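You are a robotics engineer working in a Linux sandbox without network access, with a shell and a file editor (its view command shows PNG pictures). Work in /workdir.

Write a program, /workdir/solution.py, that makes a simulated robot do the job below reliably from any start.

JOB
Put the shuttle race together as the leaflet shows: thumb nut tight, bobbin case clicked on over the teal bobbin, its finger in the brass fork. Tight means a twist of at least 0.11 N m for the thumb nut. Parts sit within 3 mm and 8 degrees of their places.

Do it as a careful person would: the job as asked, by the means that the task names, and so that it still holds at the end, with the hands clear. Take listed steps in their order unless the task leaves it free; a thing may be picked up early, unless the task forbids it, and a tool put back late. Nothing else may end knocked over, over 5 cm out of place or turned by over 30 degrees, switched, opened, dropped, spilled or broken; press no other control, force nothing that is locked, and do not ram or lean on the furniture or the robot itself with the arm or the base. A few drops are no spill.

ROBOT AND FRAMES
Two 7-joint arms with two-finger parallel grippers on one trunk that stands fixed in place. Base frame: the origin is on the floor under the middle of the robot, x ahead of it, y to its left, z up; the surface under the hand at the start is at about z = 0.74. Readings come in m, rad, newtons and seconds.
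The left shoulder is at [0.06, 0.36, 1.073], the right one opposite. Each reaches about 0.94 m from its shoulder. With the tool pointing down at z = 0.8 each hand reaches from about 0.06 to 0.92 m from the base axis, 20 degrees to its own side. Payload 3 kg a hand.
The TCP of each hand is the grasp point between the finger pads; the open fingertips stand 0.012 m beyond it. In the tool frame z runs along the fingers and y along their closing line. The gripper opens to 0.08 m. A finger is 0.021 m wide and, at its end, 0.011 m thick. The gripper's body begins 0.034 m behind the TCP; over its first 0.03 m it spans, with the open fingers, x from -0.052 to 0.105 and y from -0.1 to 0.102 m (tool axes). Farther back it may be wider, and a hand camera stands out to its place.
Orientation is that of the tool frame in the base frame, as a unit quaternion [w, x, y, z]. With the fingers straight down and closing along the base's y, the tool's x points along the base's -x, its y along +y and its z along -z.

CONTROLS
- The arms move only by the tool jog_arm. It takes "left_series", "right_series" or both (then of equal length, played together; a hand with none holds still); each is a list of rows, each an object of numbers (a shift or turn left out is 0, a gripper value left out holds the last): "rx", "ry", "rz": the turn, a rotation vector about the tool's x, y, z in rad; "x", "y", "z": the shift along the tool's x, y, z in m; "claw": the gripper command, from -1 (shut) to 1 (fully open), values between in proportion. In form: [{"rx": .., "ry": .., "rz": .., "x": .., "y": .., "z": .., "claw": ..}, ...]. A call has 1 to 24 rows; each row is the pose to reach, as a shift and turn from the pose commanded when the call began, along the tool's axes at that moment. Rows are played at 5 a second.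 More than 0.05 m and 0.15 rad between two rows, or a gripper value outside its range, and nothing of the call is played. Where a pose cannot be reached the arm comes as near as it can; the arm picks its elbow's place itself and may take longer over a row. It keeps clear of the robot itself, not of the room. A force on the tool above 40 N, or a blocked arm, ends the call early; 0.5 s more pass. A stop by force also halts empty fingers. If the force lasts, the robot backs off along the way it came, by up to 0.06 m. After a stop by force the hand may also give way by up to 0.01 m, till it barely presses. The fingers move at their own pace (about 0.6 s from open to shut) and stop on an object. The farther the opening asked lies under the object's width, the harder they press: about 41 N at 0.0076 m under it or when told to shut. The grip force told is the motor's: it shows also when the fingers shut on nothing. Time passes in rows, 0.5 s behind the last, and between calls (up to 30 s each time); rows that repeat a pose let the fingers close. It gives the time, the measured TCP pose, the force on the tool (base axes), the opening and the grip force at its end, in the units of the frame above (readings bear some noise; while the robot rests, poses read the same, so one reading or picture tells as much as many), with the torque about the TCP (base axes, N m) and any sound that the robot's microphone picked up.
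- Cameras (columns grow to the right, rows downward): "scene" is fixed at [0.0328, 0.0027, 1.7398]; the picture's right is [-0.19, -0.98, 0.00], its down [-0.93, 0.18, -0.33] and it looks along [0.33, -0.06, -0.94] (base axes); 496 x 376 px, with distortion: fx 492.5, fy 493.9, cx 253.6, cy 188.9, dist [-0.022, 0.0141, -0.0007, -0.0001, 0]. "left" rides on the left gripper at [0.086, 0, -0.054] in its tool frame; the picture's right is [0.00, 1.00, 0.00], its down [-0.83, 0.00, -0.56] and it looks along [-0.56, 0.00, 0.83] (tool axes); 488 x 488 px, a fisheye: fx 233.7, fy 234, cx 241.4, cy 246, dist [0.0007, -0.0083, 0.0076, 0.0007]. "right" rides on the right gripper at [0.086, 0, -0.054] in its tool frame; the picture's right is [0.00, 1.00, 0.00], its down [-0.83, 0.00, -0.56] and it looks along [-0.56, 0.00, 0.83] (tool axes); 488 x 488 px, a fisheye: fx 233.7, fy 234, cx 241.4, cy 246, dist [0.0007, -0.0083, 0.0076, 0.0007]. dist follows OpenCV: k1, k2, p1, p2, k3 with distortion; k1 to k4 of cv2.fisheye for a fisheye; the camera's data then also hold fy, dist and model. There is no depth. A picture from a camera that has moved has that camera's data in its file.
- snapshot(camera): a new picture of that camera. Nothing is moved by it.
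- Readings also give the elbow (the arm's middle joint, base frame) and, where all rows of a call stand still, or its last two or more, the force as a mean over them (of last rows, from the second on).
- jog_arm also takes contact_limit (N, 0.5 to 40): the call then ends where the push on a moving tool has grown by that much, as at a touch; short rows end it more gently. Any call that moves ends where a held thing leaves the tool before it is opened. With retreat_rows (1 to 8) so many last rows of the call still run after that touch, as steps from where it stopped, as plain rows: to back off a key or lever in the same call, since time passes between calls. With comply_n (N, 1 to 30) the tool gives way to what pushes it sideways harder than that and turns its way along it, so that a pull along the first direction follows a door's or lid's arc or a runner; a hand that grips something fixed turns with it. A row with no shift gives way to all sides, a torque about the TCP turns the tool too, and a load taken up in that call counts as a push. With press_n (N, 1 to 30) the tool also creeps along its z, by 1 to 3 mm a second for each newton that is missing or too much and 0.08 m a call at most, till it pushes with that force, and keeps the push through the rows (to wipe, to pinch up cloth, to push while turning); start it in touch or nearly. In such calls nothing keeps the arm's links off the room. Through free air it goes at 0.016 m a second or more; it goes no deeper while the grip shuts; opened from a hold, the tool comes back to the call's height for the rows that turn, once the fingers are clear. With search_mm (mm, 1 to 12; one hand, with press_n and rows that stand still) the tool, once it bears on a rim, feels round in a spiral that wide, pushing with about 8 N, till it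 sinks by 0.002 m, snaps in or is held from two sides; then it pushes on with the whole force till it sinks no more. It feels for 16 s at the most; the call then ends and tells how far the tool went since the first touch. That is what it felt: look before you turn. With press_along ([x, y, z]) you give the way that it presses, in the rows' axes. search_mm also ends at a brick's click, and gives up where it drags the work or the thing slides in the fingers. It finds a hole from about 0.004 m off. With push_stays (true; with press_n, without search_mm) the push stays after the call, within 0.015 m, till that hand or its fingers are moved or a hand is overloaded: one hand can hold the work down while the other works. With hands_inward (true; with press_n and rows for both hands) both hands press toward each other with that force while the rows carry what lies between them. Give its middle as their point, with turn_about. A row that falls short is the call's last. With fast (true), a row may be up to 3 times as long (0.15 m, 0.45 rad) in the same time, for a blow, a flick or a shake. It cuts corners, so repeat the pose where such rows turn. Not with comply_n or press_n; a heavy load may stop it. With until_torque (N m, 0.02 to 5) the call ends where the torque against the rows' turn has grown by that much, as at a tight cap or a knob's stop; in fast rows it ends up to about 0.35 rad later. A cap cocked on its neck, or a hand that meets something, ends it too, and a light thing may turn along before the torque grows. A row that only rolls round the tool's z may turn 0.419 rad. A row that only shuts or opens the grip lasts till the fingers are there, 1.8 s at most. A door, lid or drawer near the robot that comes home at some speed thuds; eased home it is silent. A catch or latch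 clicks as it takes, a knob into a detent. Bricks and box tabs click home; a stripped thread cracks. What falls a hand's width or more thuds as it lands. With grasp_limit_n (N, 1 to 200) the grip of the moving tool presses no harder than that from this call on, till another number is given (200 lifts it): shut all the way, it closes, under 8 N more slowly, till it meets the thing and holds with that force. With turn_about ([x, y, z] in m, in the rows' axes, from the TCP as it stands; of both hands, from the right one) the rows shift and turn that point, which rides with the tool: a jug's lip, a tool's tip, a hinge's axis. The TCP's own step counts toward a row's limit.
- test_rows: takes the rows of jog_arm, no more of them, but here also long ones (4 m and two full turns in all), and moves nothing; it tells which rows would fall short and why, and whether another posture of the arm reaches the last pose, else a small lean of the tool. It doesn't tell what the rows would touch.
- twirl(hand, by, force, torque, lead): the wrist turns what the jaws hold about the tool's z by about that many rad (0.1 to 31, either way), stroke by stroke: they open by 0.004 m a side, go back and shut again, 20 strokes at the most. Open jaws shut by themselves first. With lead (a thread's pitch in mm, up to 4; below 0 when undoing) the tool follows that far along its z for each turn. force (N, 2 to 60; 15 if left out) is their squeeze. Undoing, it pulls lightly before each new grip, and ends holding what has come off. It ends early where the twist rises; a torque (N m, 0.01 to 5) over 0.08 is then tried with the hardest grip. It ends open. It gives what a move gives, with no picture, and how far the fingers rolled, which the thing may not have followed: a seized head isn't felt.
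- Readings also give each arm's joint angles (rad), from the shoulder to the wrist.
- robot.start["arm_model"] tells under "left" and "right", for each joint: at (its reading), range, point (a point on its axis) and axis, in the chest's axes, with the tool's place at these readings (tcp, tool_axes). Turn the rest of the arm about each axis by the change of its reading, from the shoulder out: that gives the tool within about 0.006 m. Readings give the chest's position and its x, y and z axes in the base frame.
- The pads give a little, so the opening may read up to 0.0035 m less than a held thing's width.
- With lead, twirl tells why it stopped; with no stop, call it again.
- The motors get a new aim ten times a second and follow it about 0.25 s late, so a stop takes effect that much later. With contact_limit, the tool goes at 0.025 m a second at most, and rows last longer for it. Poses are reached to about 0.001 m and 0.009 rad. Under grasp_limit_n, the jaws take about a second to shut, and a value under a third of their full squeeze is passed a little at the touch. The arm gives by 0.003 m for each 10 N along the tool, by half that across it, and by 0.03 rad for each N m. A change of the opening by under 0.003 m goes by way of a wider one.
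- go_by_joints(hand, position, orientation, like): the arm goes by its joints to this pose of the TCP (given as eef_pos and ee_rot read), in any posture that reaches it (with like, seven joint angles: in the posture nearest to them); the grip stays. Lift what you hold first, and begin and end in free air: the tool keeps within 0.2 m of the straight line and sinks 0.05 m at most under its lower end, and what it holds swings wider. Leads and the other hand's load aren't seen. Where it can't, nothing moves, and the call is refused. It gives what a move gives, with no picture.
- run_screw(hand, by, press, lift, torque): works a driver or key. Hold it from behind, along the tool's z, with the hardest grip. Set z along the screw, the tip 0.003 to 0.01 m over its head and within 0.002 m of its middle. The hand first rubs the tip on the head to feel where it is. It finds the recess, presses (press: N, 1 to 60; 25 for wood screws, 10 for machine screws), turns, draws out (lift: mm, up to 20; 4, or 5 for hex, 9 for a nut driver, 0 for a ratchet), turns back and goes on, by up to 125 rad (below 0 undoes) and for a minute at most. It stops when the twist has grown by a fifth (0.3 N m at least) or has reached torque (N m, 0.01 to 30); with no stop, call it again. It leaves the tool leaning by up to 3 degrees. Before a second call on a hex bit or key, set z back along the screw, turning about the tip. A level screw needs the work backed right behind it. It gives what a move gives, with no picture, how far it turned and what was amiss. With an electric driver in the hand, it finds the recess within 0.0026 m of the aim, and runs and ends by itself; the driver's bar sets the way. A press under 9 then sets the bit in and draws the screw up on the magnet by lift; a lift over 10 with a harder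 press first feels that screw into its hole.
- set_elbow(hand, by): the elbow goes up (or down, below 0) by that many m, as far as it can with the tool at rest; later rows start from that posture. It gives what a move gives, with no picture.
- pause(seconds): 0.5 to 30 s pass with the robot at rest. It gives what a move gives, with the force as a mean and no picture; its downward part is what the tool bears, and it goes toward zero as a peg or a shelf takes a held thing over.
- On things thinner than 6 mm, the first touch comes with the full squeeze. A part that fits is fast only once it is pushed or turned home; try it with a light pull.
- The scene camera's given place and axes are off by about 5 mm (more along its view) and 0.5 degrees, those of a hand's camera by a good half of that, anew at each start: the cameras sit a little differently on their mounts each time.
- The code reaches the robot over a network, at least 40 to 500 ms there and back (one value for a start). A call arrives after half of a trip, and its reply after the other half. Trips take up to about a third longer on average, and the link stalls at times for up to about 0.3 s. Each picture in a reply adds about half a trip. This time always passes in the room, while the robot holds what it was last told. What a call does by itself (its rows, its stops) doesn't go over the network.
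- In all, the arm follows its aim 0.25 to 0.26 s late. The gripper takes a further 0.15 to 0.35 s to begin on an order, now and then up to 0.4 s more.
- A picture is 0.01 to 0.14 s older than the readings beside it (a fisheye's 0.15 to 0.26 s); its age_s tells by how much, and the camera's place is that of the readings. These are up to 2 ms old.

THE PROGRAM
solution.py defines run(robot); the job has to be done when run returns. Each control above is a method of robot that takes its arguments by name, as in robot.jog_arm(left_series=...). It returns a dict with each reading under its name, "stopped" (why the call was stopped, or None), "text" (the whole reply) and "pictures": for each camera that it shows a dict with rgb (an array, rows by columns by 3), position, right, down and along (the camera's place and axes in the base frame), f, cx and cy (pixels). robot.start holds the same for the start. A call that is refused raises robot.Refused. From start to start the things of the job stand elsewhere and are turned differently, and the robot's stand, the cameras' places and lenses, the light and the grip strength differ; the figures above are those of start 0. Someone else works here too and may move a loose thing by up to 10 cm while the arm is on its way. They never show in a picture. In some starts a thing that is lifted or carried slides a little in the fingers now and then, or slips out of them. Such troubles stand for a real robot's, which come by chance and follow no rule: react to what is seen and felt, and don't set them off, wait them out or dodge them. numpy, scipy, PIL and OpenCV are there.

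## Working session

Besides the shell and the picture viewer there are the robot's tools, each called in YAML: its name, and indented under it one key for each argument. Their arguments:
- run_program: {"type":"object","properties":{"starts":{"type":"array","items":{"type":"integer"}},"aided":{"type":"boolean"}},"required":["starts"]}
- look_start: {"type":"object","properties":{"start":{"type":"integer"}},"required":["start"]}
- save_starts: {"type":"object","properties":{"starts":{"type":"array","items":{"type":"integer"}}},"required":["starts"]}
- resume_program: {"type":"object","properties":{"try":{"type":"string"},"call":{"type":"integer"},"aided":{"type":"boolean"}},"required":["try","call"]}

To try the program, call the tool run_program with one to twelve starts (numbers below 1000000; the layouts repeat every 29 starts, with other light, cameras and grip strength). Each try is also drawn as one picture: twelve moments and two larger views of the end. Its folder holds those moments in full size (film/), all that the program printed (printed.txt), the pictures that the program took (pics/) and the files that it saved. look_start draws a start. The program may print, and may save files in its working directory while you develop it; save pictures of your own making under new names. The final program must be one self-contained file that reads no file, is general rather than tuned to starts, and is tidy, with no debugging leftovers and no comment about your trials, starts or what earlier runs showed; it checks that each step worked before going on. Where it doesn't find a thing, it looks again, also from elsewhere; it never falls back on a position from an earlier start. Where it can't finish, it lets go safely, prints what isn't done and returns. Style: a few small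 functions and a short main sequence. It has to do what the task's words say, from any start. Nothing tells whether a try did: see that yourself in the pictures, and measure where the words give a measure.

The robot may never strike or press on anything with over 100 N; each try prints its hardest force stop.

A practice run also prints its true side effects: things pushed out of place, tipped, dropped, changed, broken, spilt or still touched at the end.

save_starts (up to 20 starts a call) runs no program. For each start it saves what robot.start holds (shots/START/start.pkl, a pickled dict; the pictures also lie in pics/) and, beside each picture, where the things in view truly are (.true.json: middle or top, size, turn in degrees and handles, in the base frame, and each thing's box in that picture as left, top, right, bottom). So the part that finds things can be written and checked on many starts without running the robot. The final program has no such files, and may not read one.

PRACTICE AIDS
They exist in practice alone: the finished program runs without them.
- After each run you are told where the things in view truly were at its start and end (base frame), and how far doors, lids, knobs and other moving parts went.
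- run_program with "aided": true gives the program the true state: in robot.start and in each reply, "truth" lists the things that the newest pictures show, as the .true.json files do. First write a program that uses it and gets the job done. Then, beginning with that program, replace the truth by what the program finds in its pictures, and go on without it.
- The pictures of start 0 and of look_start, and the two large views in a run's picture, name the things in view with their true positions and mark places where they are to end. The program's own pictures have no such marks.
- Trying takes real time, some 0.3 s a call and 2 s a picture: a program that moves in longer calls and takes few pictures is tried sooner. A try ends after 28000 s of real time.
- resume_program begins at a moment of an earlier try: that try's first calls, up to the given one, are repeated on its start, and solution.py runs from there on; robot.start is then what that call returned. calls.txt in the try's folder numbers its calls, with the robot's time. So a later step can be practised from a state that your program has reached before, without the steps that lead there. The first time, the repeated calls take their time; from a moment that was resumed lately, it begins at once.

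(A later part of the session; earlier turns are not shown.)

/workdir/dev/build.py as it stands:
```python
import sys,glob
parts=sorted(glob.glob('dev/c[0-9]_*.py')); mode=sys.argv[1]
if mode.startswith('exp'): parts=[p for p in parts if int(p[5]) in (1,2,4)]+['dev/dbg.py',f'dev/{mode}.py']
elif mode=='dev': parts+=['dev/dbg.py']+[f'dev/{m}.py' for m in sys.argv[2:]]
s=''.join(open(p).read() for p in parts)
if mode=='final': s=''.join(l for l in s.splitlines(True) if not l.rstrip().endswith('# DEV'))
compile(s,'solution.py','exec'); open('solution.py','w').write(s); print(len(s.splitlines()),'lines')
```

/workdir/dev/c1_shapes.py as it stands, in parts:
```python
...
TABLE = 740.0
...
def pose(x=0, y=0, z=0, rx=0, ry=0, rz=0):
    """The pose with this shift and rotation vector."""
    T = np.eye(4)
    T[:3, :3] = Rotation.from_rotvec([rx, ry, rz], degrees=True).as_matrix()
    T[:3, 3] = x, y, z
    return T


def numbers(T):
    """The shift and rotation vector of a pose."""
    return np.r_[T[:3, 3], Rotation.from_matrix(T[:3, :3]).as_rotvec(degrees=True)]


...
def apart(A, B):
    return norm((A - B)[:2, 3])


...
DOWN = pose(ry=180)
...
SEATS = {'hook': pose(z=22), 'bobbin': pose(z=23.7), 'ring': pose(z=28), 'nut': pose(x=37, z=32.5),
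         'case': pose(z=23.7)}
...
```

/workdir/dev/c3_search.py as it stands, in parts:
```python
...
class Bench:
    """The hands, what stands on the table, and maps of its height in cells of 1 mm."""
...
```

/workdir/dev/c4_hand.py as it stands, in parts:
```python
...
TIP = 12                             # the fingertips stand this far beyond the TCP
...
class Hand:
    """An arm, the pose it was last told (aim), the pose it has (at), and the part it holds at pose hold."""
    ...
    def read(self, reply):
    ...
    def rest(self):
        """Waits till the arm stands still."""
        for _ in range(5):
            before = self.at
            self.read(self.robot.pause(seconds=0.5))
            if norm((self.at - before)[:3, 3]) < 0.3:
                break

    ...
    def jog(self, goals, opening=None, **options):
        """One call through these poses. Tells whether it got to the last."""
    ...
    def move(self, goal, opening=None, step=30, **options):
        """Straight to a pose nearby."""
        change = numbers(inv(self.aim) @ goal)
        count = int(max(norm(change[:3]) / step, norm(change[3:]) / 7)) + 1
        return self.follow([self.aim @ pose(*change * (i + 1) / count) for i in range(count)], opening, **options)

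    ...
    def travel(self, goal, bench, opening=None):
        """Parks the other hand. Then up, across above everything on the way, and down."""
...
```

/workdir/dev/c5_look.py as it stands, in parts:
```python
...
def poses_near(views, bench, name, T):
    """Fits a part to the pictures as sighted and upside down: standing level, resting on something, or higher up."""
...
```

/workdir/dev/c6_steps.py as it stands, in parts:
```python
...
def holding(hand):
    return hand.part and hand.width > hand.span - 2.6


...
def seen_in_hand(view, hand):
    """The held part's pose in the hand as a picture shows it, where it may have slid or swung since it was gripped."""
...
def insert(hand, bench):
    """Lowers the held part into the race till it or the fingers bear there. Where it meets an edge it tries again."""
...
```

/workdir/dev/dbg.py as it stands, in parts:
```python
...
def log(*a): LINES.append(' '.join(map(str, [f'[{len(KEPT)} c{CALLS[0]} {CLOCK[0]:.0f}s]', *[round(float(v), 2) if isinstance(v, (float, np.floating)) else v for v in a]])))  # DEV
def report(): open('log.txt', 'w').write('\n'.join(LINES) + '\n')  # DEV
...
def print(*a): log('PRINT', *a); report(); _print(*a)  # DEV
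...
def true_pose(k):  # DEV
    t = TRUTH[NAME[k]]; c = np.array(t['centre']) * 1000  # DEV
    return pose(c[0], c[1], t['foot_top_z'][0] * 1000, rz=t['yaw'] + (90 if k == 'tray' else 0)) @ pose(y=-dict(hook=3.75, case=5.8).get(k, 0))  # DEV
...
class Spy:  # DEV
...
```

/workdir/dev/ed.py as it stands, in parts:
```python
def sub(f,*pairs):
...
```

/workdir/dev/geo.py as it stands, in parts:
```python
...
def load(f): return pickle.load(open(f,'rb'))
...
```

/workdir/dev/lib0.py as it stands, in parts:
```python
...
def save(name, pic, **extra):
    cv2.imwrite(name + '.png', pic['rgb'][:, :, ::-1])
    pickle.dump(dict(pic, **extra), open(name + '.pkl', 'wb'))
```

View /workdir/runs/040_start0/film.png

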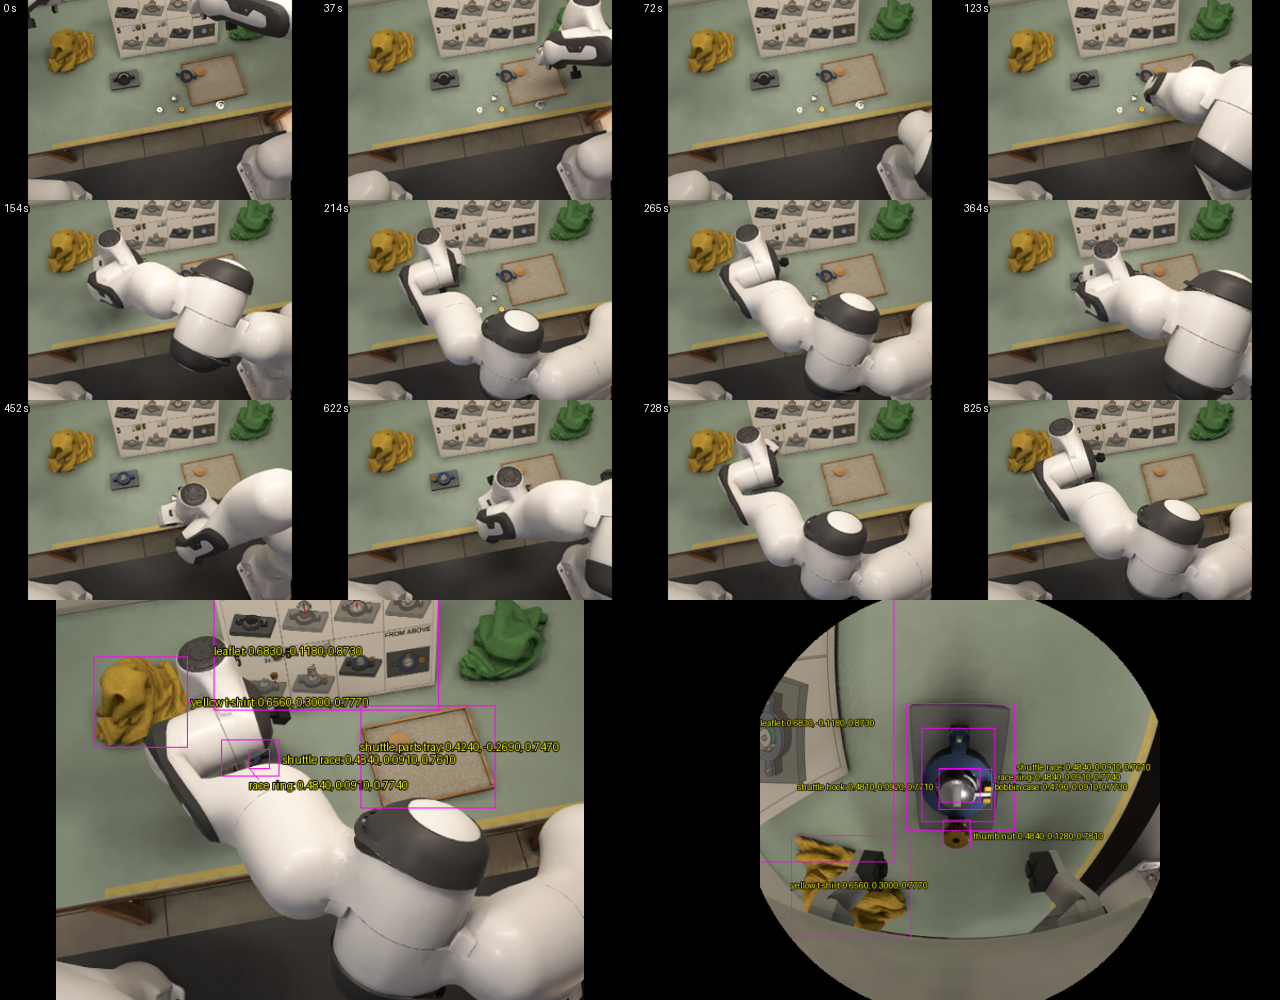

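```bash
cd /workdir && for f in exp20 exp21 exp22 exp23; do echo "== $f"; cat dev/$f.py | cut -c1-260; done; ls runs | tail -30
```

```text
== exp20

class B:
    wide=None
    def read(s,h,p): return np.full(len(p),800.)
def short(r): return ' | '.join(l for l in r['text'].splitlines() if not l.startswith(('left_','chest','right_wrist','right_torque','right_gri','right_mean','time','right_elbow')))[:600]+' STOPPED '+str(r.get('stopped'))+' '+str([k for k in r if not k.startswi
class P:
    def __init__(s,r): s.r=r; s.start=r.start; s.Refused=r.Refused; s.on=False
    def __getattr__(s,n):
        def f(**k):
            r=getattr(s.r,n)(**k)
            if s.on and n!='pause': _print('  ',n,short(r))
            return r
        return f
def run(robot):
    robot=P(robot)
    h=Hand(robot,'right'); l=Hand(robot,'left'); b=B()
    l.travel(pose(370,540,1100)@DOWN,b)
    def go(x,y,z,hd):
        try: h.travel(pose(x,y,z,rz=hd+180)@DOWN,b)
        except Trouble as t: _print('T',t)
        _print((x,y,z,hd),'roll',round(h.roll(h.at)))
    go(520,-269,860,165); go(345,207,860,-144); go(337,326,1000,132)
    robot.on=True
    go(520,-340,1026,180)
    robot.jog_arm(right_series=[dict(z=-0.02)])
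    robot.jog_arm(right_series=[dict(rz=-0.1)])
    robot.jog_arm(right_series=[dict(z=0.02)])
    robot.jog_arm(right_series=[dict(rz=0.1*k) for k in range(1,8)])
    robot.jog_arm(right_series=[dict(z=0.02)])
    robot.jog_arm(right_series=[dict(rz=-0.1)])
== exp21

class B:
    wide=None
    def read(s,h,p): return np.full(len(p),800.)
def run(robot):
    h=Hand(robot,'right'); l=Hand(robot,'left'); b=B()
    l.travel(pose(370,540,1100)@DOWN,b)
    rng=np.random.default_rng(1); out=[]
    def e(G): return (h.at-G)[:3,3].round(2).tolist()
    for k in range(8):
        G=pose(rng.uniform(380,560),rng.uniform(-50,200),850,rz=rng.uniform(-40,170))@DOWN
        h.travel(pose(z=25)@G,b,20); s=f'{G[:2,3].round()} arrive {e(pose(z=25)@G)}'
        h.rest(); s+=f' rest {e(pose(z=25)@G)}'
        drift = numbers(inv(h.aim) @ h.at); h.aim = h.aim @ pose(*drift * (1 if norm(drift) > 1.3 else 0.3))
        h.move(pose(z=15)@G,step=5,contact_limit=3); h.rest(); s+=f'\n   down {e(pose(z=15)@G)}'
        for i in range(3*(k%2)):
            h.aim=h.at; h.move(pose(z=15)@G); h.rest(); s+=f' settle {e(pose(z=15)@G)}'
        for z in 10,5,0:
            h.move(pose(z=z)@G,step=1,contact_limit=3); h.rest(); s+=f' z{z} {e(pose(z=z)@G)}'
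        out.append(s)
    open('out.txt','w').write('\n'.join(out)+'\n')
== exp22

def short(r): return ' | '.join(l for l in r['text'].splitlines() if not l.startswith(('left_','chest','right_','right joints','time')))[36:110]
def run(robot):
    robot = Spy(robot)
    left, hand, bench = Hand(robot, 'left'), Hand(robot, 'right'), Bench()
    hand.table_tint = np.zeros(2); bench.room=np.full(bench.SIZE,100.); bench.room[:90]=0; bench.room[380:]=0
    left.travel(pose(370,540,1100)@DOWN,bench)
    rng=np.random.default_rng(int(TRUTH['shuttle race']['yaw']+400))
    for k in NAME:
        if NAME[k] in TRUTH: bench.poses[k]=true_pose(k)
    for name in 'hook','bobbin','case':
      meets,bears,fingertips=DEPTHS[name]; fingertips=min(fingertips,37)
      def tool(height,x=0,y=0): return bench.poses['race']@pose(x,y,height-SEATS[name][2,3])@SEATS[name]@turn@inv(hand.hold)
      methods='AAA' if name=='hook' else 'AAAAAAa'
      for i,method in enumerate(methods):
        if hand.part and (norm((hand.hold-first)[:3,3])>1.5 or TRUTH[NAME[name]]['tilt']>4 or not holding(hand)):
            if holding(hand): hand.span+=1.2; set_down(hand,bench)
            hand.part=None; robot.snapshot(camera='right')
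        if not hand.part:
            T=bench.poses[name]=true_pose(name); bench.redraw()
            if TRUTH[NAME[name]]['tilt']>20: log('tipped'); report(); return
            G,width,fits=choose_grip(hand,bench,name,T)
            hand.travel(T@G@pose(z=-24),bench,width+8); robot.snapshot(camera='right'); T=true_pose(name); hand.travel(T@G@pose(z=-24),bench,width+8); hand.move(T@G,step=2,contact_limit=4); hand.grip(width-4.2); hand.rest()
            hand.part,hand.span=name,width; first=hand.hold=inv(hand.at)@true_pose(name); del bench.poses[name]; bench.redraw()
            hand.move(pose(z=10)@hand.aim,step=3)
            turn=pose(rz=heading(inv(bench.poses['race'])@hand.at@hand.hold)) if name in ROUND else np.eye(4)
            try: hand.travel(tool(55),bench)
            except Trouble as t: log(t)
            robot.snapshot(camera='right')
            if not holding(hand): continue
            hand.grip(0); log('firm',hand.width,CLOCK[1]['right_gripper_force']); hand.span-=1.2
        bench.poses['race']=race=true_pose('race')
        a=rng.uniform(0,6.3); n=np.array([np.cos(a),np.sin(a)])*(1.9 if method!='a' else 0)
        hand.move(tool(meets+3,*n),step=5,contact_limit=3)
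        hand.move(tool(bears-2,*n),step=1,contact_limit=3); hand.rest()
        before=tell(name); t0=CLOCK[0]; z0=hand.at[2,3]
        if hand.at[2,3]-740-TIP-fingertips>1.5:
            if method in 'Aa': hand.jog([hand.aim]*2,press_n=8,search_mm=3)
            else:
                i_=np.arange(1,49); r=i_/48*2.2; w=i_*np.pi/6; c=hand.aim
                for k in range(0,48,8):
                    hand.jog([pose(z=(hand.aim-c)[2,3])@c@pose(x,y) for x,y in zip(r*np.cos(w),r*np.sin(w))][k:k+8],press_n=3); hand.aim=pose(z=(hand.at-hand.aim)[2,3])@hand.aim
                    if z0-hand.at[2,3]>1.6: break
                hand.aim=hand.at; hand.move(pose(z=-8)@hand.aim,step=1,contact_limit=4)
        txt=short(CLOCK[1]); hand.aim=hand.at; hand.rest()
        log(name,method,before[1:],'->',tell(name)[1:],'tips',hand.at[2,3]-752,'sank',z0-hand.at[2,3],'t',CLOCK[0]-t0,'race',numbers(inv(race)@true_pose('race'))[[0,1,5]].round(1),'hold',numbers(inv(hand.hold)@inv(hand.at)@true_pose(name))[:3].round(1),CLOCK[1
        if i<len(methods)-1: hand.move(pose(z=16)@hand.aim,step=4); hand.rest(); hand.hold=inv(hand.at)@true_pose(name)
      if hand.part: release(hand,bench)
      bench.poses.pop(name,0); bench.shapes['race']+=seated(name); bench.redraw(); log('end',tell(name))
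    report()
== exp23

def short(r): return ' | '.join(l for l in r['text'].splitlines() if not l.startswith(('left_','chest','right_e','right_j','right_t','right_w','right_m','right joints')))[:300]
def run(robot):
    robot = Spy(robot)
    left, hand, bench = Hand(robot, 'left'), Hand(robot, 'right'), Bench()
    hand.table_tint = np.zeros(2)
    for k in NAME:
        if NAME[k] in TRUTH: bench.poses[k]=true_pose(k)
    for name in 'bobbin','case':
        T=bench.poses[name]=true_pose(name); bench.redraw()
        G,width,fits=choose_grip(hand,bench,name,T)
        hand.travel(T@G@pose(z=-24),bench,width+8); hand.move(T@G,step=2,contact_limit=4); hand.grip(width-4.2); log(short(CLOCK[1])); hand.rest(); log(short(CLOCK[1]))
        hand.move(pose(z=10)@hand.aim,step=3); log(short(CLOCK[1]))
        hand.grip(0); log('firm',short(CLOCK[1])); hand.rest(); log(short(CLOCK[1])); hand.rest(); log(short(CLOCK[1]))
        hand.move(pose(z=-10)@hand.aim,step=3); log(short(CLOCK[1]))
        hand.grip(width+8); log(short(CLOCK[1])); hand.rest(); log(short(CLOCK[1])); hand.move(pose(z=40)@hand.aim)
    report()
028_start60
029_start2
029_start22
029_start9
030_start100
030_start101
030_start106
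030_start110
030_start115
030_start87
030_start90
030_start91
030_start93
030_start94
030_start95
030_start99
031_start87
032_start100
033_start13
034_start13
035_start95
036_start2
037_start0
037_start2
037_start20
037_start22
038_start2
039_start110
039_start2
040_start0
```

```bash
cd /workdir && cat > dev/exp24.py <<'EOF'

def short(r): return ' | '.join(l for l in r['text'].splitlines() if not l.startswith(('left_','chest','right_e','right_j','right_t','right_g','right joints','time')))[:260]
def run(robot):
    robot = Spy(robot)
    bench = Bench([Hand(robot, 'left'), Hand(robot, 'right')]); h = bench.hands[1]
    rng=np.random.default_rng(1)
    def e(G): return (h.at-G)[:3,3].round(2).tolist()
    for k in range(10):
        G=pose(rng.uniform(380,420),rng.uniform(150,200),TABLE+TIP+4,rz=rng.uniform(30,120))@DOWN
        h.travel(pose(z=25)@G,bench,20); h.rest()
        h.move(G,step=5); h.rest(); log('at',e(G))
        h.jog([h.aim]*2); h.rest(); log(' still',e(G))
        h.jog([h.aim@pose(x=0.05)]); h.rest(); log(' tiny',e(G))
        h.jog([h.aim@pose(x=0.3)]); h.rest(); log(' 0.3',e(G))
        t=CLOCK[0]
        h.jog([h.aim]*[2,4,8][k%3],press_n=[1,2][k%2]); log(' press',e(G),CLOCK[0]-t,short(CLOCK[1])); h.rest(); log('   rest',e(G))
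        h.aim=h.at
        h.move(pose(z=25)@G)
    report()
EOF
python3 dev/build.py dev exp24
```

```text
1178 lines
```

run_program:
  starts: [0]
  aided: true

```text
start 0: the program ran to its end; ended at 156 s after 135 calls; force stops 0; side effects: none; picture: runs/041_start0/film.png
truly, at the start (base frame, m): shuttle race middle [0.485, 0.091, 0.761], turned 89.0 degrees; shuttle hook middle [0.309, -0.269, 0.749], turned -90.0 degrees; teal bobbin middle [0.332, -0.028, 0.746], turned 93.0 degrees; race ring middle [0.453, -0.161, 0.757], turned 71.0 degrees; thumb nut middle [0.317, -0.113, 0.748], turned -129.0 degrees; bobbin case middle [0.373, -0.096, 0.749], turned -127.0 degrees; yellow t-shirt middle [0.656, 0.3, 0.777]; leaflet middle [0.683, -0.118, 0.873], turned -90.0 degrees; shuttle parts tray middle [0.424, -0.268, 0.747], turned -88.0 degrees; green long-sleeved top middle [0.653, -0.503, 0.769]
truly, at the end (base frame, m): shuttle race middle [0.485, 0.091, 0.761], turned 89.0 degrees; shuttle hook middle [0.309, -0.269, 0.749], turned -90.0 degrees; teal bobbin middle [0.332, -0.028, 0.746], turned 93.0 degrees; race ring middle [0.453, -0.161, 0.757], turned 71.0 degrees; thumb nut middle [0.317, -0.113, 0.748], turned -129.0 degrees; bobbin case middle [0.373, -0.096, 0.749], turned -127.0 degrees; yellow t-shirt middle [0.656, 0.3, 0.777]; leaflet middle [0.683, -0.118, 0.873], turned -90.0 degrees; shuttle parts tray middle [0.424, -0.268, 0.747], turned -88.0 degrees
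```

```bash
cd /workdir && cut -c1-330 runs/041_start0/log.txt
```

```text
[0 c5 12s] at [1.03, 0.08, 0.4]
[0 c7 14s]  still [1.03, 0.08, 0.4]
[0 c9 16s]  tiny [1.03, 0.08, 0.4]
[0 c11 18s]  0.3 [0.33, -0.32, 0.2]
[0 c12 19s]  press [0.43, -0.32, -0.8] 1.0 right_wrist_force: [-0.1, -0.3, -1.0] | right_mean force: [-0.24, 0.03, 0.18]
[0 c13 20s]    rest [0.53, -0.32, -0.7]
[0 c18 26s] at [0.95, -1.29, 0.3]
[0 c20 28s]  still [0.95, -1.29, 0.3]
[0 c22 30s]  tiny [0.95, -1.29, 0.3]
[0 c24 32s]  0.3 [0.95, -1.29, 0.3]
[0 c25 33s]  press [1.25, -1.59, -2.8] 1.4 right_wrist_force: [-0.2, -0.4, 0.1] | right_mean force: [0.33, -0.03, 0.04]
[0 c26 34s]    rest [1.35, -1.59, -2.6]
[0 c31 40s] at [-0.01, -0.26, 0.2]
[0 c33 42s]  still [0.09, -0.36, 0.2]
[0 c35 44s]  tiny [-0.81, 0.04, -0.6]
[0 c37 46s]  0.3 [-0.81, 0.04, -0.6]
[0 c38 48s]  press [-1.11, -0.76, -3.7] 2.2 right_wrist_force: [-0.2, -0.9, -0.5] | right_mean force: [-0.06, 0.21, -0.07]
[0 c39 49s]    rest [-1.11, -0.66, -3.7]
[0 c45 56s] at [0.1, 1.32, -0.4]
[0 c47 58s]  still [0.1, 1.32, -0.4]
[0 c49 60s]  tiny [0.1, 1.32, -0.4]
[0 c51 62s]  0.3 [0.1, 1.32, -0.4]
[0 c52 63s]  press [0.3, 1.22, -1.2] 1.0 right_wrist_force: [-0.1, 0.6, 0.4] | right_mean force: [0.12, 0.28, -0.15]
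[0 c53 64s]    rest [0.3, 1.22, -1.1]
[0 c59 72s] at [-0.49, -1.42, -1.0]
[0 c61 74s]  still [-0.49, -1.32, -1.0]
[0 c63 75s]  tiny [-0.49, -1.42, -1.0]
[0 c65 77s]  0.3 [-0.49, -1.32, -1.0]
[0 c66 78s]  press [-0.39, -0.12, -2.2] 1.3 right_wrist_force: [-0.5, 0.3, 0.6] | right_mean force: [-0.17, 0.18, -0.03]
[0 c67 80s]    rest [-0.39, -0.12, -2.2]
[0 c72 86s] at [-0.24, 0.3, -0.5]
[0 c74 88s]  still [-0.24, 0.3, -0.5]
[0 c76 90s]  tiny [-0.24, 0.3, -0.5]
[0 c78 91s]  0.3 [-1.24, -0.4, -0.4]
[0 c79 94s]  press [-1.34, -0.5, -3.9] 2.2 right_wrist_force: [-0.6, 0.6, 3.4] | right_mean force: [-0.09, 0.0, 1.06]
[0 c80 95s]    rest [-1.34, -0.5, -3.9]
[0 c86 102s] at [0.46, -0.52, -1.9]
[0 c88 104s]  still [0.46, -0.52, -1.8]
[0 c90 106s]  tiny [0.46, -0.52, -1.8]
[0 c92 108s]  0.3 [0.26, -1.42, -1.6]
[0 c93 109s]  press [0.26, -1.42, -2.9] 1.0 right_wrist_force: [-0.2, -0.4, -0.2] | right_mean force: [-0.13, 0.1, 0.32]
[0 c94 110s]    rest [0.36, -1.42, -2.8]
[0 c99 116s] at [0.38, 0.24, 1.2]
[0 c101 118s]  still [0.28, 0.24, 1.2]
[0 c103 120s]  tiny [0.28, 0.24, 1.2]
[0 c105 122s]  0.3 [0.18, -0.46, 1.2]
[0 c106 123s]  press [0.08, -0.56, -2.3] 1.3 right_wrist_force: [-0.2, -0.2, 0.4] | right_mean force: [0.07, -0.08, 0.18]
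[0 c107 124s]    rest [0.18, -0.56, -2.1]
[0 c113 132s] at [-0.07, 1.06, 0.5]
[0 c115 134s]  still [-0.07, 1.06, 0.5]
[0 c117 136s]  tiny [-0.07, 1.06, 0.5]
[0 c119 138s]  0.3 [-0.07, 1.06, 0.5]
[0 c120 140s]  press [-0.37, 1.26, -2.5] 2.2 right_wrist_force: [0.1, 0.0, -0.5] | right_mean force: [0.02, 0.03, 0.07]
[0 c121 141s]    rest [-0.37, 1.16, -2.5]
[0 c126 148s] at [0.32, -0.23, -1.2]
[0 c128 150s]  still [0.32, -0.23, -1.2]
[0 c130 151s]  tiny [0.32, -0.23, -1.2]
[0 c132 153s]  0.3 [0.12, -0.73, -0.6]
[0 c133 154s]  press [-0.18, -0.83, -2.3] 1.0 right_wrist_force: [0.3, -0.3, 0.1] | right_mean force: [-0.16, -0.48, 0.04]
[0 c134 155s]    rest [-0.08, -0.93, -2.2]
```

```bash
cd /workdir && cat > dev/exp25.py <<'EOF'

def run(robot):
    robot = Spy(robot)
    bench = Bench([Hand(robot, 'left'), Hand(robot, 'right')]); h = bench.hands[1]
    out=[]
    G=pose(480,90,TABLE+80,rz=70)@DOWN
    h.travel(G,bench,20); h.rest()
    for axis,n in (0,25),(1,25),(2,50):
        for k in range(n):
            d=np.zeros(3); d[axis]=-0.2; G=pose(*d)@G
            h.jog([G,G,G]); h.read(robot.pause(seconds=0.5))
            out.append(np.r_[axis,G[:3,3],h.at[:3,3],CLOCK[1]['right_joint angles']])
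    np.save('sweep.npy',np.array(out)); pickle.dump(robot.start['arm_model'],open('arm.pkl','wb'))
    report()
EOF
python3 dev/build.py dev exp25
```

```text
1173 lines
```

run_program:
  starts: [0]
  aided: true

```text
start 0: the program ran to its end; ended at 232 s after 203 calls; force stops 0; side effects: none; picture: runs/042_start0/film.png
truly, at the start (base frame, m): shuttle race middle [0.485, 0.091, 0.761], turned 89.0 degrees; shuttle hook middle [0.309, -0.269, 0.749], turned -90.0 degrees; teal bobbin middle [0.332, -0.028, 0.746], turned 93.0 degrees; race ring middle [0.453, -0.161, 0.757], turned 71.0 degrees; thumb nut middle [0.317, -0.113, 0.748], turned -129.0 degrees; bobbin case middle [0.373, -0.096, 0.749], turned -127.0 degrees; yellow t-shirt middle [0.656, 0.3, 0.777]; leaflet middle [0.683, -0.118, 0.873], turned -90.0 degrees; shuttle parts tray middle [0.424, -0.268, 0.747], turned -88.0 degrees; green long-sleeved top middle [0.653, -0.503, 0.769]
truly, at the end (base frame, m): shuttle race middle [0.485, 0.091, 0.761], turned 89.0 degrees; shuttle hook middle [0.309, -0.269, 0.749], turned -90.0 degrees; teal bobbin middle [0.332, -0.028, 0.746], turned 93.0 degrees; race ring middle [0.453, -0.161, 0.757], turned 71.0 degrees; thumb nut middle [0.317, -0.113, 0.748], turned -129.0 degrees; bobbin case middle [0.373, -0.096, 0.749], turned -127.0 degrees; leaflet middle [0.683, -0.118, 0.873], turned -90.0 degrees; yellow t-shirt middle [0.656, 0.3, 0.777]; shuttle parts tray middle [0.424, -0.268, 0.747], turned -88.0 degrees
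```

```bash
cd /workdir && python3 -c "
import numpy as np
np.set_printoptions(precision=1,suppress=True,linewidth=200)
a=np.load('runs/042_start0/sweep.npy')
for r in a: print(int(r[0]),(r[1:4]-a[0,1:4]),(r[4:7]-r[1:4]),((r[7:]-a[0,7:])*1000).round().astype(int))
print(a[0,7:].tolist())
"
```

```text
0 [0. 0. 0.] [-0.4 -1.6  0.7] [0 0 0 0 0 0 0]
0 [-0.2  0.   0. ] [-0.2 -0.7  0.8] [ 0  1  0 -3  0  1  0]
0 [-0.4  0.   0. ] [-0.  -0.8  0.8] [ 0  1  0 -3  0  1  0]
0 [-0.6  0.   0. ] [ 0.2 -0.8  0.8] [ 0  1  0 -3  0  1  0]
0 [-0.8  0.   0. ] [ 0.4 -0.8  0.8] [ 0  1  0 -3  0  1  0]
0 [-1.  0.  0.] [-0.4 -0.4 -0.1] [ 2  1 -1 -2 -2 -2  2]
0 [-1.2  0.   0. ] [-0.2 -0.4 -0.1] [ 2  1 -1 -2 -2 -2  2]
0 [-1.4  0.   0. ] [-0.  -0.4 -0.1] [ 2  1 -1 -2 -2 -2  2]
0 [-1.6  0.   0. ] [ 0.2 -0.4 -0.1] [ 2  1 -1 -2 -2 -2  2]
0 [-1.8  0.   0. ] [ 1.6 -0.6  0.8] [ 0  1  0 -3  0  1  0]
0 [-2.  0.  0.] [ 1.8 -0.6  0.8] [ 0  1  0 -3  0  1  0]
0 [-2.2  0.   0. ] [ 0.8 -0.6 -0.2] [ 2  1 -1 -2 -2 -2  2]
0 [-2.4  0.   0. ] [-0.1 -1.2  0.7] [ 2 -4  0  5  0 -2  2]
0 [-2.6  0.   0. ] [ 0.1 -1.2  0.7] [ 2 -4  0  5  0 -2  2]
0 [-2.8  0.   0. ] [-0.6 -1.3  0.1] [ 2 -2  0  7 -2 -6  6]
0 [-3.  0.  0.] [-0.4 -1.3  0.1] [ 2 -2  0  7 -2 -6  6]
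0 [-3.2  0.   0. ] [-0.2 -1.3  0.1] [ 2 -2  0  7 -2 -6  6]
0 [-3.4  0.   0. ] [-1.1 -0.9 -0.2] [ 4 -4  0  9 -2 -6  7]
0 [-3.6  0.   0. ] [-0.2 -0.5 -0.3] [ 4 -2  0  5 -2 -4  6]
0 [-3.8  0.   0. ] [-0.  -0.5 -0.3] [ 4 -2  0  5 -2 -4  6]
0 [-4.  0.  0.] [ 0.2 -0.5 -0.3] [ 4 -2  0  5 -2 -4  6]
0 [-4.2  0.   0. ] [-0.1 -0.6 -0.5] [ 4 -2  0  7 -2 -6  7]
0 [-4.4  0.   0. ] [ 0.1 -0.6 -0.5] [ 4 -2  0  7 -2 -6  7]
0 [-4.6  0.   0. ] [ 0.3 -0.6 -0.5] [ 4 -2  0  7 -2 -6  7]
0 [-4.8  0.   0. ] [ 0.5 -0.6 -0.5] [ 4 -2  0  7 -2 -6  7]
1 [-4.8 -0.2  0. ] [ 0.5 -0.4 -0.5] [ 4 -2  0  7 -2 -6  7]
1 [-4.8 -0.4  0. ] [ 0.5 -0.2 -0.5] [ 4 -2  0  7 -2 -6  7]
1 [-4.8 -0.6  0. ] [ 0.5  0.  -0.5] [ 4 -2  0  7 -2 -6  7]
1 [-4.8 -0.8  0. ] [-0.6 -0.5 -0.5] [ 4 -6  0 12 -2 -7  7]
1 [-4.8 -1.   0. ] [-0.6 -0.3 -0.5] [ 4 -6  0 12 -2 -7  7]
1 [-4.8 -1.2  0. ] [ 0.3 -0.2 -0.3] [ 4 -4  0 10 -2 -7  6]
1 [-4.8 -1.4  0. ] [-0.  -0.5 -0.4] [ 2 -6  0 12 -2 -9  6]
1 [-4.8 -1.6  0. ] [-0.  -0.3 -0.4] [ 2 -6  0 12 -2 -9  6]
1 [-4.8 -1.8  0. ] [-0.7 -0.8 -0.1] [ 2 -9  0 17 -2 -9  6]
1 [-4.8 -2.   0. ] [-0.9 -0.6  1. ] [  2 -11   2  17   0  -7   6]
1 [-4.8 -2.2  0. ] [-0.8 -0.4  1. ] [  2 -11   2  17   0  -7   6]
1 [-4.8 -2.4  0. ] [-0.  -1.2  1. ] [ -1 -11   0  19   0  -9   4]
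1 [-4.8 -2.6  0. ] [ 0.1 -1.   1. ] [ -1 -11   0  19   0  -9   4]
1 [-4.8 -2.8  0. ] [ 0.1 -0.8  1. ] [ -1 -11   0  19   0  -9   4]
1 [-4.8 -3.   0. ] [-0.8 -1.1  0.8] [ -1 -13   2  23   0 -11   4]
1 [-4.8 -3.2  0. ] [-0.8 -0.9  0.8] [ -1 -13   2  23   0 -11   4]
1 [-4.8 -3.4  0. ] [ 0.2 -1.   1. ] [ -1 -13   0  21   0  -9   2]
1 [-4.8 -3.6  0. ] [-0.  -1.7  0.9] [ -3 -14   0  23   0 -11   2]
1 [-4.8 -3.8  0. ] [ 0.2 -0.5  1. ] [ -1 -13   0  19   0  -9   2]
1 [-4.8 -4.   0. ] [-0.  -1.4  0.1] [ -3 -13   0  23  -2 -13   2]
1 [-4.8 -4.2  0. ] [-0.2 -1.9  0. ] [ -3 -14   0  26  -2 -14   2]
1 [-4.8 -4.4  0. ] [-0.1 -1.7  0. ] [ -3 -14   0  26  -2 -14   2]
1 [-4.8 -4.6  0. ] [-0.1 -1.5  0. ] [ -3 -14   0  26  -2 -14   2]
1 [-4.8 -4.8  0. ] [ 0.7 -1.5  0.2] [ -5 -13   0  24   0 -13   0]
1 [-4.8 -5.   0. ] [ 0.7 -1.3  0.1] [ -5 -13   0  24   0 -13   0]
2 [-4.8 -5.  -0.2] [ 0.7 -1.3  0.3] [ -5 -13   0  24   0 -13   0]
2 [-4.8 -5.  -0.4] [ 0.7 -1.3  0.5] [ -5 -13   0  24   0 -13   0]
2 [-4.8 -5.  -0.6] [ 0.7 -1.3  0.7] [ -5 -13   0  24   0 -13   0]
2 [-4.8 -5.  -0.8] [ 1.8 -1.6  0.8] [ -5 -11   0  21   0 -13  -1]
2 [-4.8 -5.  -1. ] [ 1.8 -1.6  0.9] [ -5 -11   0  23   0 -13  -1]
2 [-4.8 -5.  -1.2] [ 1.4 -1.5  0.8] [ -5 -11   0  23  -2 -13   0]
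2 [-4.8 -5.  -1.4] [ 0.3 -1.1  1.3] [ -3 -13   0  24  -2 -14   0]
2 [-4.8 -5.  -1.6] [ 0.3 -2.2  1.3] [ -5 -14   0  28  -2 -14   0]
2 [-4.8 -5.  -1.8] [ 0.4 -2.1 -0.6] [ -3  -9  -1  26  -3 -18   2]
2 [-4.8 -5.  -2. ] [ 0.4 -2.1 -0.4] [ -3  -9  -1  26  -3 -18   2]
2 [-4.8 -5.  -2.2] [ 0.4 -2.1 -0.2] [ -3  -9  -1  26  -3 -18   2]
2 [-4.8 -5.  -2.4] [-0.6 -0.9  0.1] [ -1  -9  -1  26  -3 -18   4]
2 [-4.8 -5.  -2.6] [ 0.2 -2.1  0.2] [ -3  -9  -1  26  -3 -18   2]
2 [-4.8 -5.  -2.8] [ 0.2 -2.1  0.4] [ -3  -9  -1  26  -3 -18   2]
2 [-4.8 -5.  -3. ] [ 0.1 -2.  -0.1] [ -3  -7  -3  26  -3 -20   2]
2 [-4.8 -5.  -3.2] [ 0.1 -2.   0. ] [ -3  -7  -3  26  -3 -20   2]
2 [-4.8 -5.  -3.4] [ 0.1 -2.   0.2] [ -3  -7  -3  26  -3 -20   2]
2 [-4.8 -5.  -3.6] [ 1.2 -2.2  0.2] [ -5  -7  -3  24  -3 -20   0]
2 [-4.8 -5.  -3.8] [ 0.4 -1.   0.6] [ -1  -6  -3  23  -3 -18   4]
2 [-4.8 -5.  -4. ] [ 0.4 -1.   0.8] [ -1  -6  -3  23  -3 -18   4]
2 [-4.8 -5.  -4.2] [ 0.3 -1.2  0. ] [ -1  -4  -3  23  -5 -20   4]
2 [-4.8 -5.  -4.4] [ 0.3 -1.2  0.2] [ -1  -4  -3  23  -5 -20   4]
2 [-4.8 -5.  -4.6] [ 0.3 -1.2  0.4] [ -1  -4  -3  23  -5 -20   4]
2 [-4.8 -5.  -4.8] [ 0.3 -1.2  0.6] [ -1  -4  -3  23  -5 -20   4]
2 [-4.8 -5.  -5. ] [ 1.3 -1.1  0.7] [ -1  -2  -3  21  -5 -20   2]
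2 [-4.8 -5.  -5.2] [ 1.3 -1.1  0.9] [ -1  -2  -3  21  -5 -20   2]
2 [-4.8 -5.  -5.4] [ 1.7 -0.4  0.1] [  0   1  -5  16  -5 -20   4]
2 [-4.8 -5.  -5.6] [ 1.3 -1.   0.2] [ -1   0  -5  19  -5 -20   2]
2 [-4.8 -5.  -5.8] [ 0.4 -0.8  0.4] [  0  -2  -5  23  -5 -21   4]
2 [-4.8 -5.  -6. ] [ 0.4 -0.8  0.6] [  0  -2  -5  23  -5 -21   4]
2 [-4.8 -5.  -6.2] [ 0.4 -0.8  0.8] [  0  -2  -5  23  -5 -21   4]
2 [-4.8 -5.  -6.4] [ 0.3 -1.   0.1] [  0   1  -5  21  -7 -23   6]
2 [-4.8 -5.  -6.6] [ 0.3 -1.   0.3] [  0   1  -5  21  -7 -23   6]
2 [-4.8 -5.  -6.8] [ 0.3 -1.1  1.4] [  0  -2  -5  23  -5 -21   4]
2 [-4.8 -5.  -7. ] [ 0.3 -1.1  1.6] [  0  -2  -5  23  -5 -21   4]
2 [-4.8 -5.  -7.2] [ 0.3 -1.1  0.9] [  0   1  -5  21  -7 -23   6]
2 [-4.8 -5.  -7.4] [ 0.3 -1.1  1.1] [  0   1  -5  21  -7 -23   6]
2 [-4.8 -5.  -7.6] [ 0.4 -0.9  0.4] [  0   3  -7  21  -7 -25   6]
2 [-4.8 -5.  -7.8] [ 0.2 -2.   0.6] [  0   1  -7  24  -7 -27   6]
2 [-4.8 -5.  -8. ] [ 0.3 -1.9 -0.3] [  0   3  -7  24  -9 -28   6]
2 [-4.8 -5.  -8.2] [ 0.3 -2.  -0.1] [  0   3  -7  24  -9 -28   6]
2 [-4.8 -5.  -8.4] [ 0.4 -0.9  0. ] [  2   5  -7  21  -9 -27   6]
2 [-4.8 -5.  -8.6] [ 0.4 -1.   0.2] [  2   5  -7  21  -9 -27   6]
2 [-4.8 -5.  -8.8] [ 0.4 -0.9  0.4] [  2   5  -7  21  -9 -27   6]
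2 [-4.8 -5.  -9. ] [ 0.4 -0.9  0.6] [  2   5  -7  21  -9 -27   6]
2 [-4.8 -5.  -9.2] [ 0.2 -0.9 -0.2] [  2   7  -8  19  -9 -28   7]
2 [-4.8 -5.  -9.4] [ 0.5 -1.1 -1. ] [  2   8  -8  19 -10 -30   7]
2 [-4.8 -5.  -9.6] [ 0.5 -1.  -0.8] [  2   8  -8  19 -10 -30   7]
2 [-4.8 -5.  -9.8] [ 0.5 -1.1 -0.6] [  2   8  -8  19 -10 -30   7]
2 [ -4.8  -5.  -10. ] [ 0.5 -1.1 -0.4] [  4   8  -8  19 -10 -30   7]
[0.483, 0.599, 0.34, 1.96, -0.316, 0.634, -0.194]
```

```bash
cd /workdir && cat dev/ed.py && python3 - <<'EOF'
import sys; sys.path.insert(0,'dev')
from ed import sub
sub('c6',
("""    x, _, z, _, swing, _ = numbers(seen_in_hand(view, hand) @ inv(hand.first_seen))
    hand.hold = pose(x, 0, z, ry=swing) @ hand.gripped if abs(z) > 1.8 or abs(swing) > 3 else hand.gripped
""","""    seen = seen_in_hand(view, hand)
    change = numbers(seen @ inv(hand.first_seen)) * [1, 0, 1, 0, 1, 1]
    hand.hold = pose(*change * (abs(change[2:]) > [1.8, 1, 2.5, 2.5]).any()) @ hand.gripped
    hand.alt = hand.gripped, seen, seen @ inv(hand.first_seen) @ hand.gripped  # DEV
"""),
("NUDGES = [(0.5 * k ** 0.5 * np.cos(2.4 * k), 0.5 * k ** 0.5 * np.sin(2.4 * k)) for k in range(12)]",
 "NUDGES = [(0.09 * k * np.cos(2.4 * k), 0.09 * k * np.sin(2.4 * k)) for k in range(16)]"),
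("""        if above < 1.3 and holding(hand):""","""        if TRUTH: log('  ALT', name, *np.round([*[v for H in hand.alt for v in (hand.at @ H)[:3, 3] - true_pose(name)[:3, 3]], *(bench.poses['race'] - true_pose('race'))[:2, 3], *hand.at[:2, 0], above], 2))  # DEV
        if above < 1.3 and holding(hand):"""))
sub('c5',
("""    results = list(poses_near(views, bench, name, spot))
""","""    seat = bench.poses['race'] @ SEATS[name]
    results = [result for T in [spot] + [seat] * int(0.1 < norm(spot - seat) and apart(spot, seat) < 30)
               for result in poses_near(views, bench, name, T)]
"""))
EOF
python3 dev/build.py dev
```

```text
def sub(f,*pairs):
    f='dev/'+f if '/' not in f else f
    import glob; f=glob.glob(f+'*')[0]
    s=open(f).read()
    for a,b in pairs:
        assert s.count(a)==1,(f,a,s.count(a))
        s=s.replace(a,b)
    open(f,'w').write(s)
1164 lines
```

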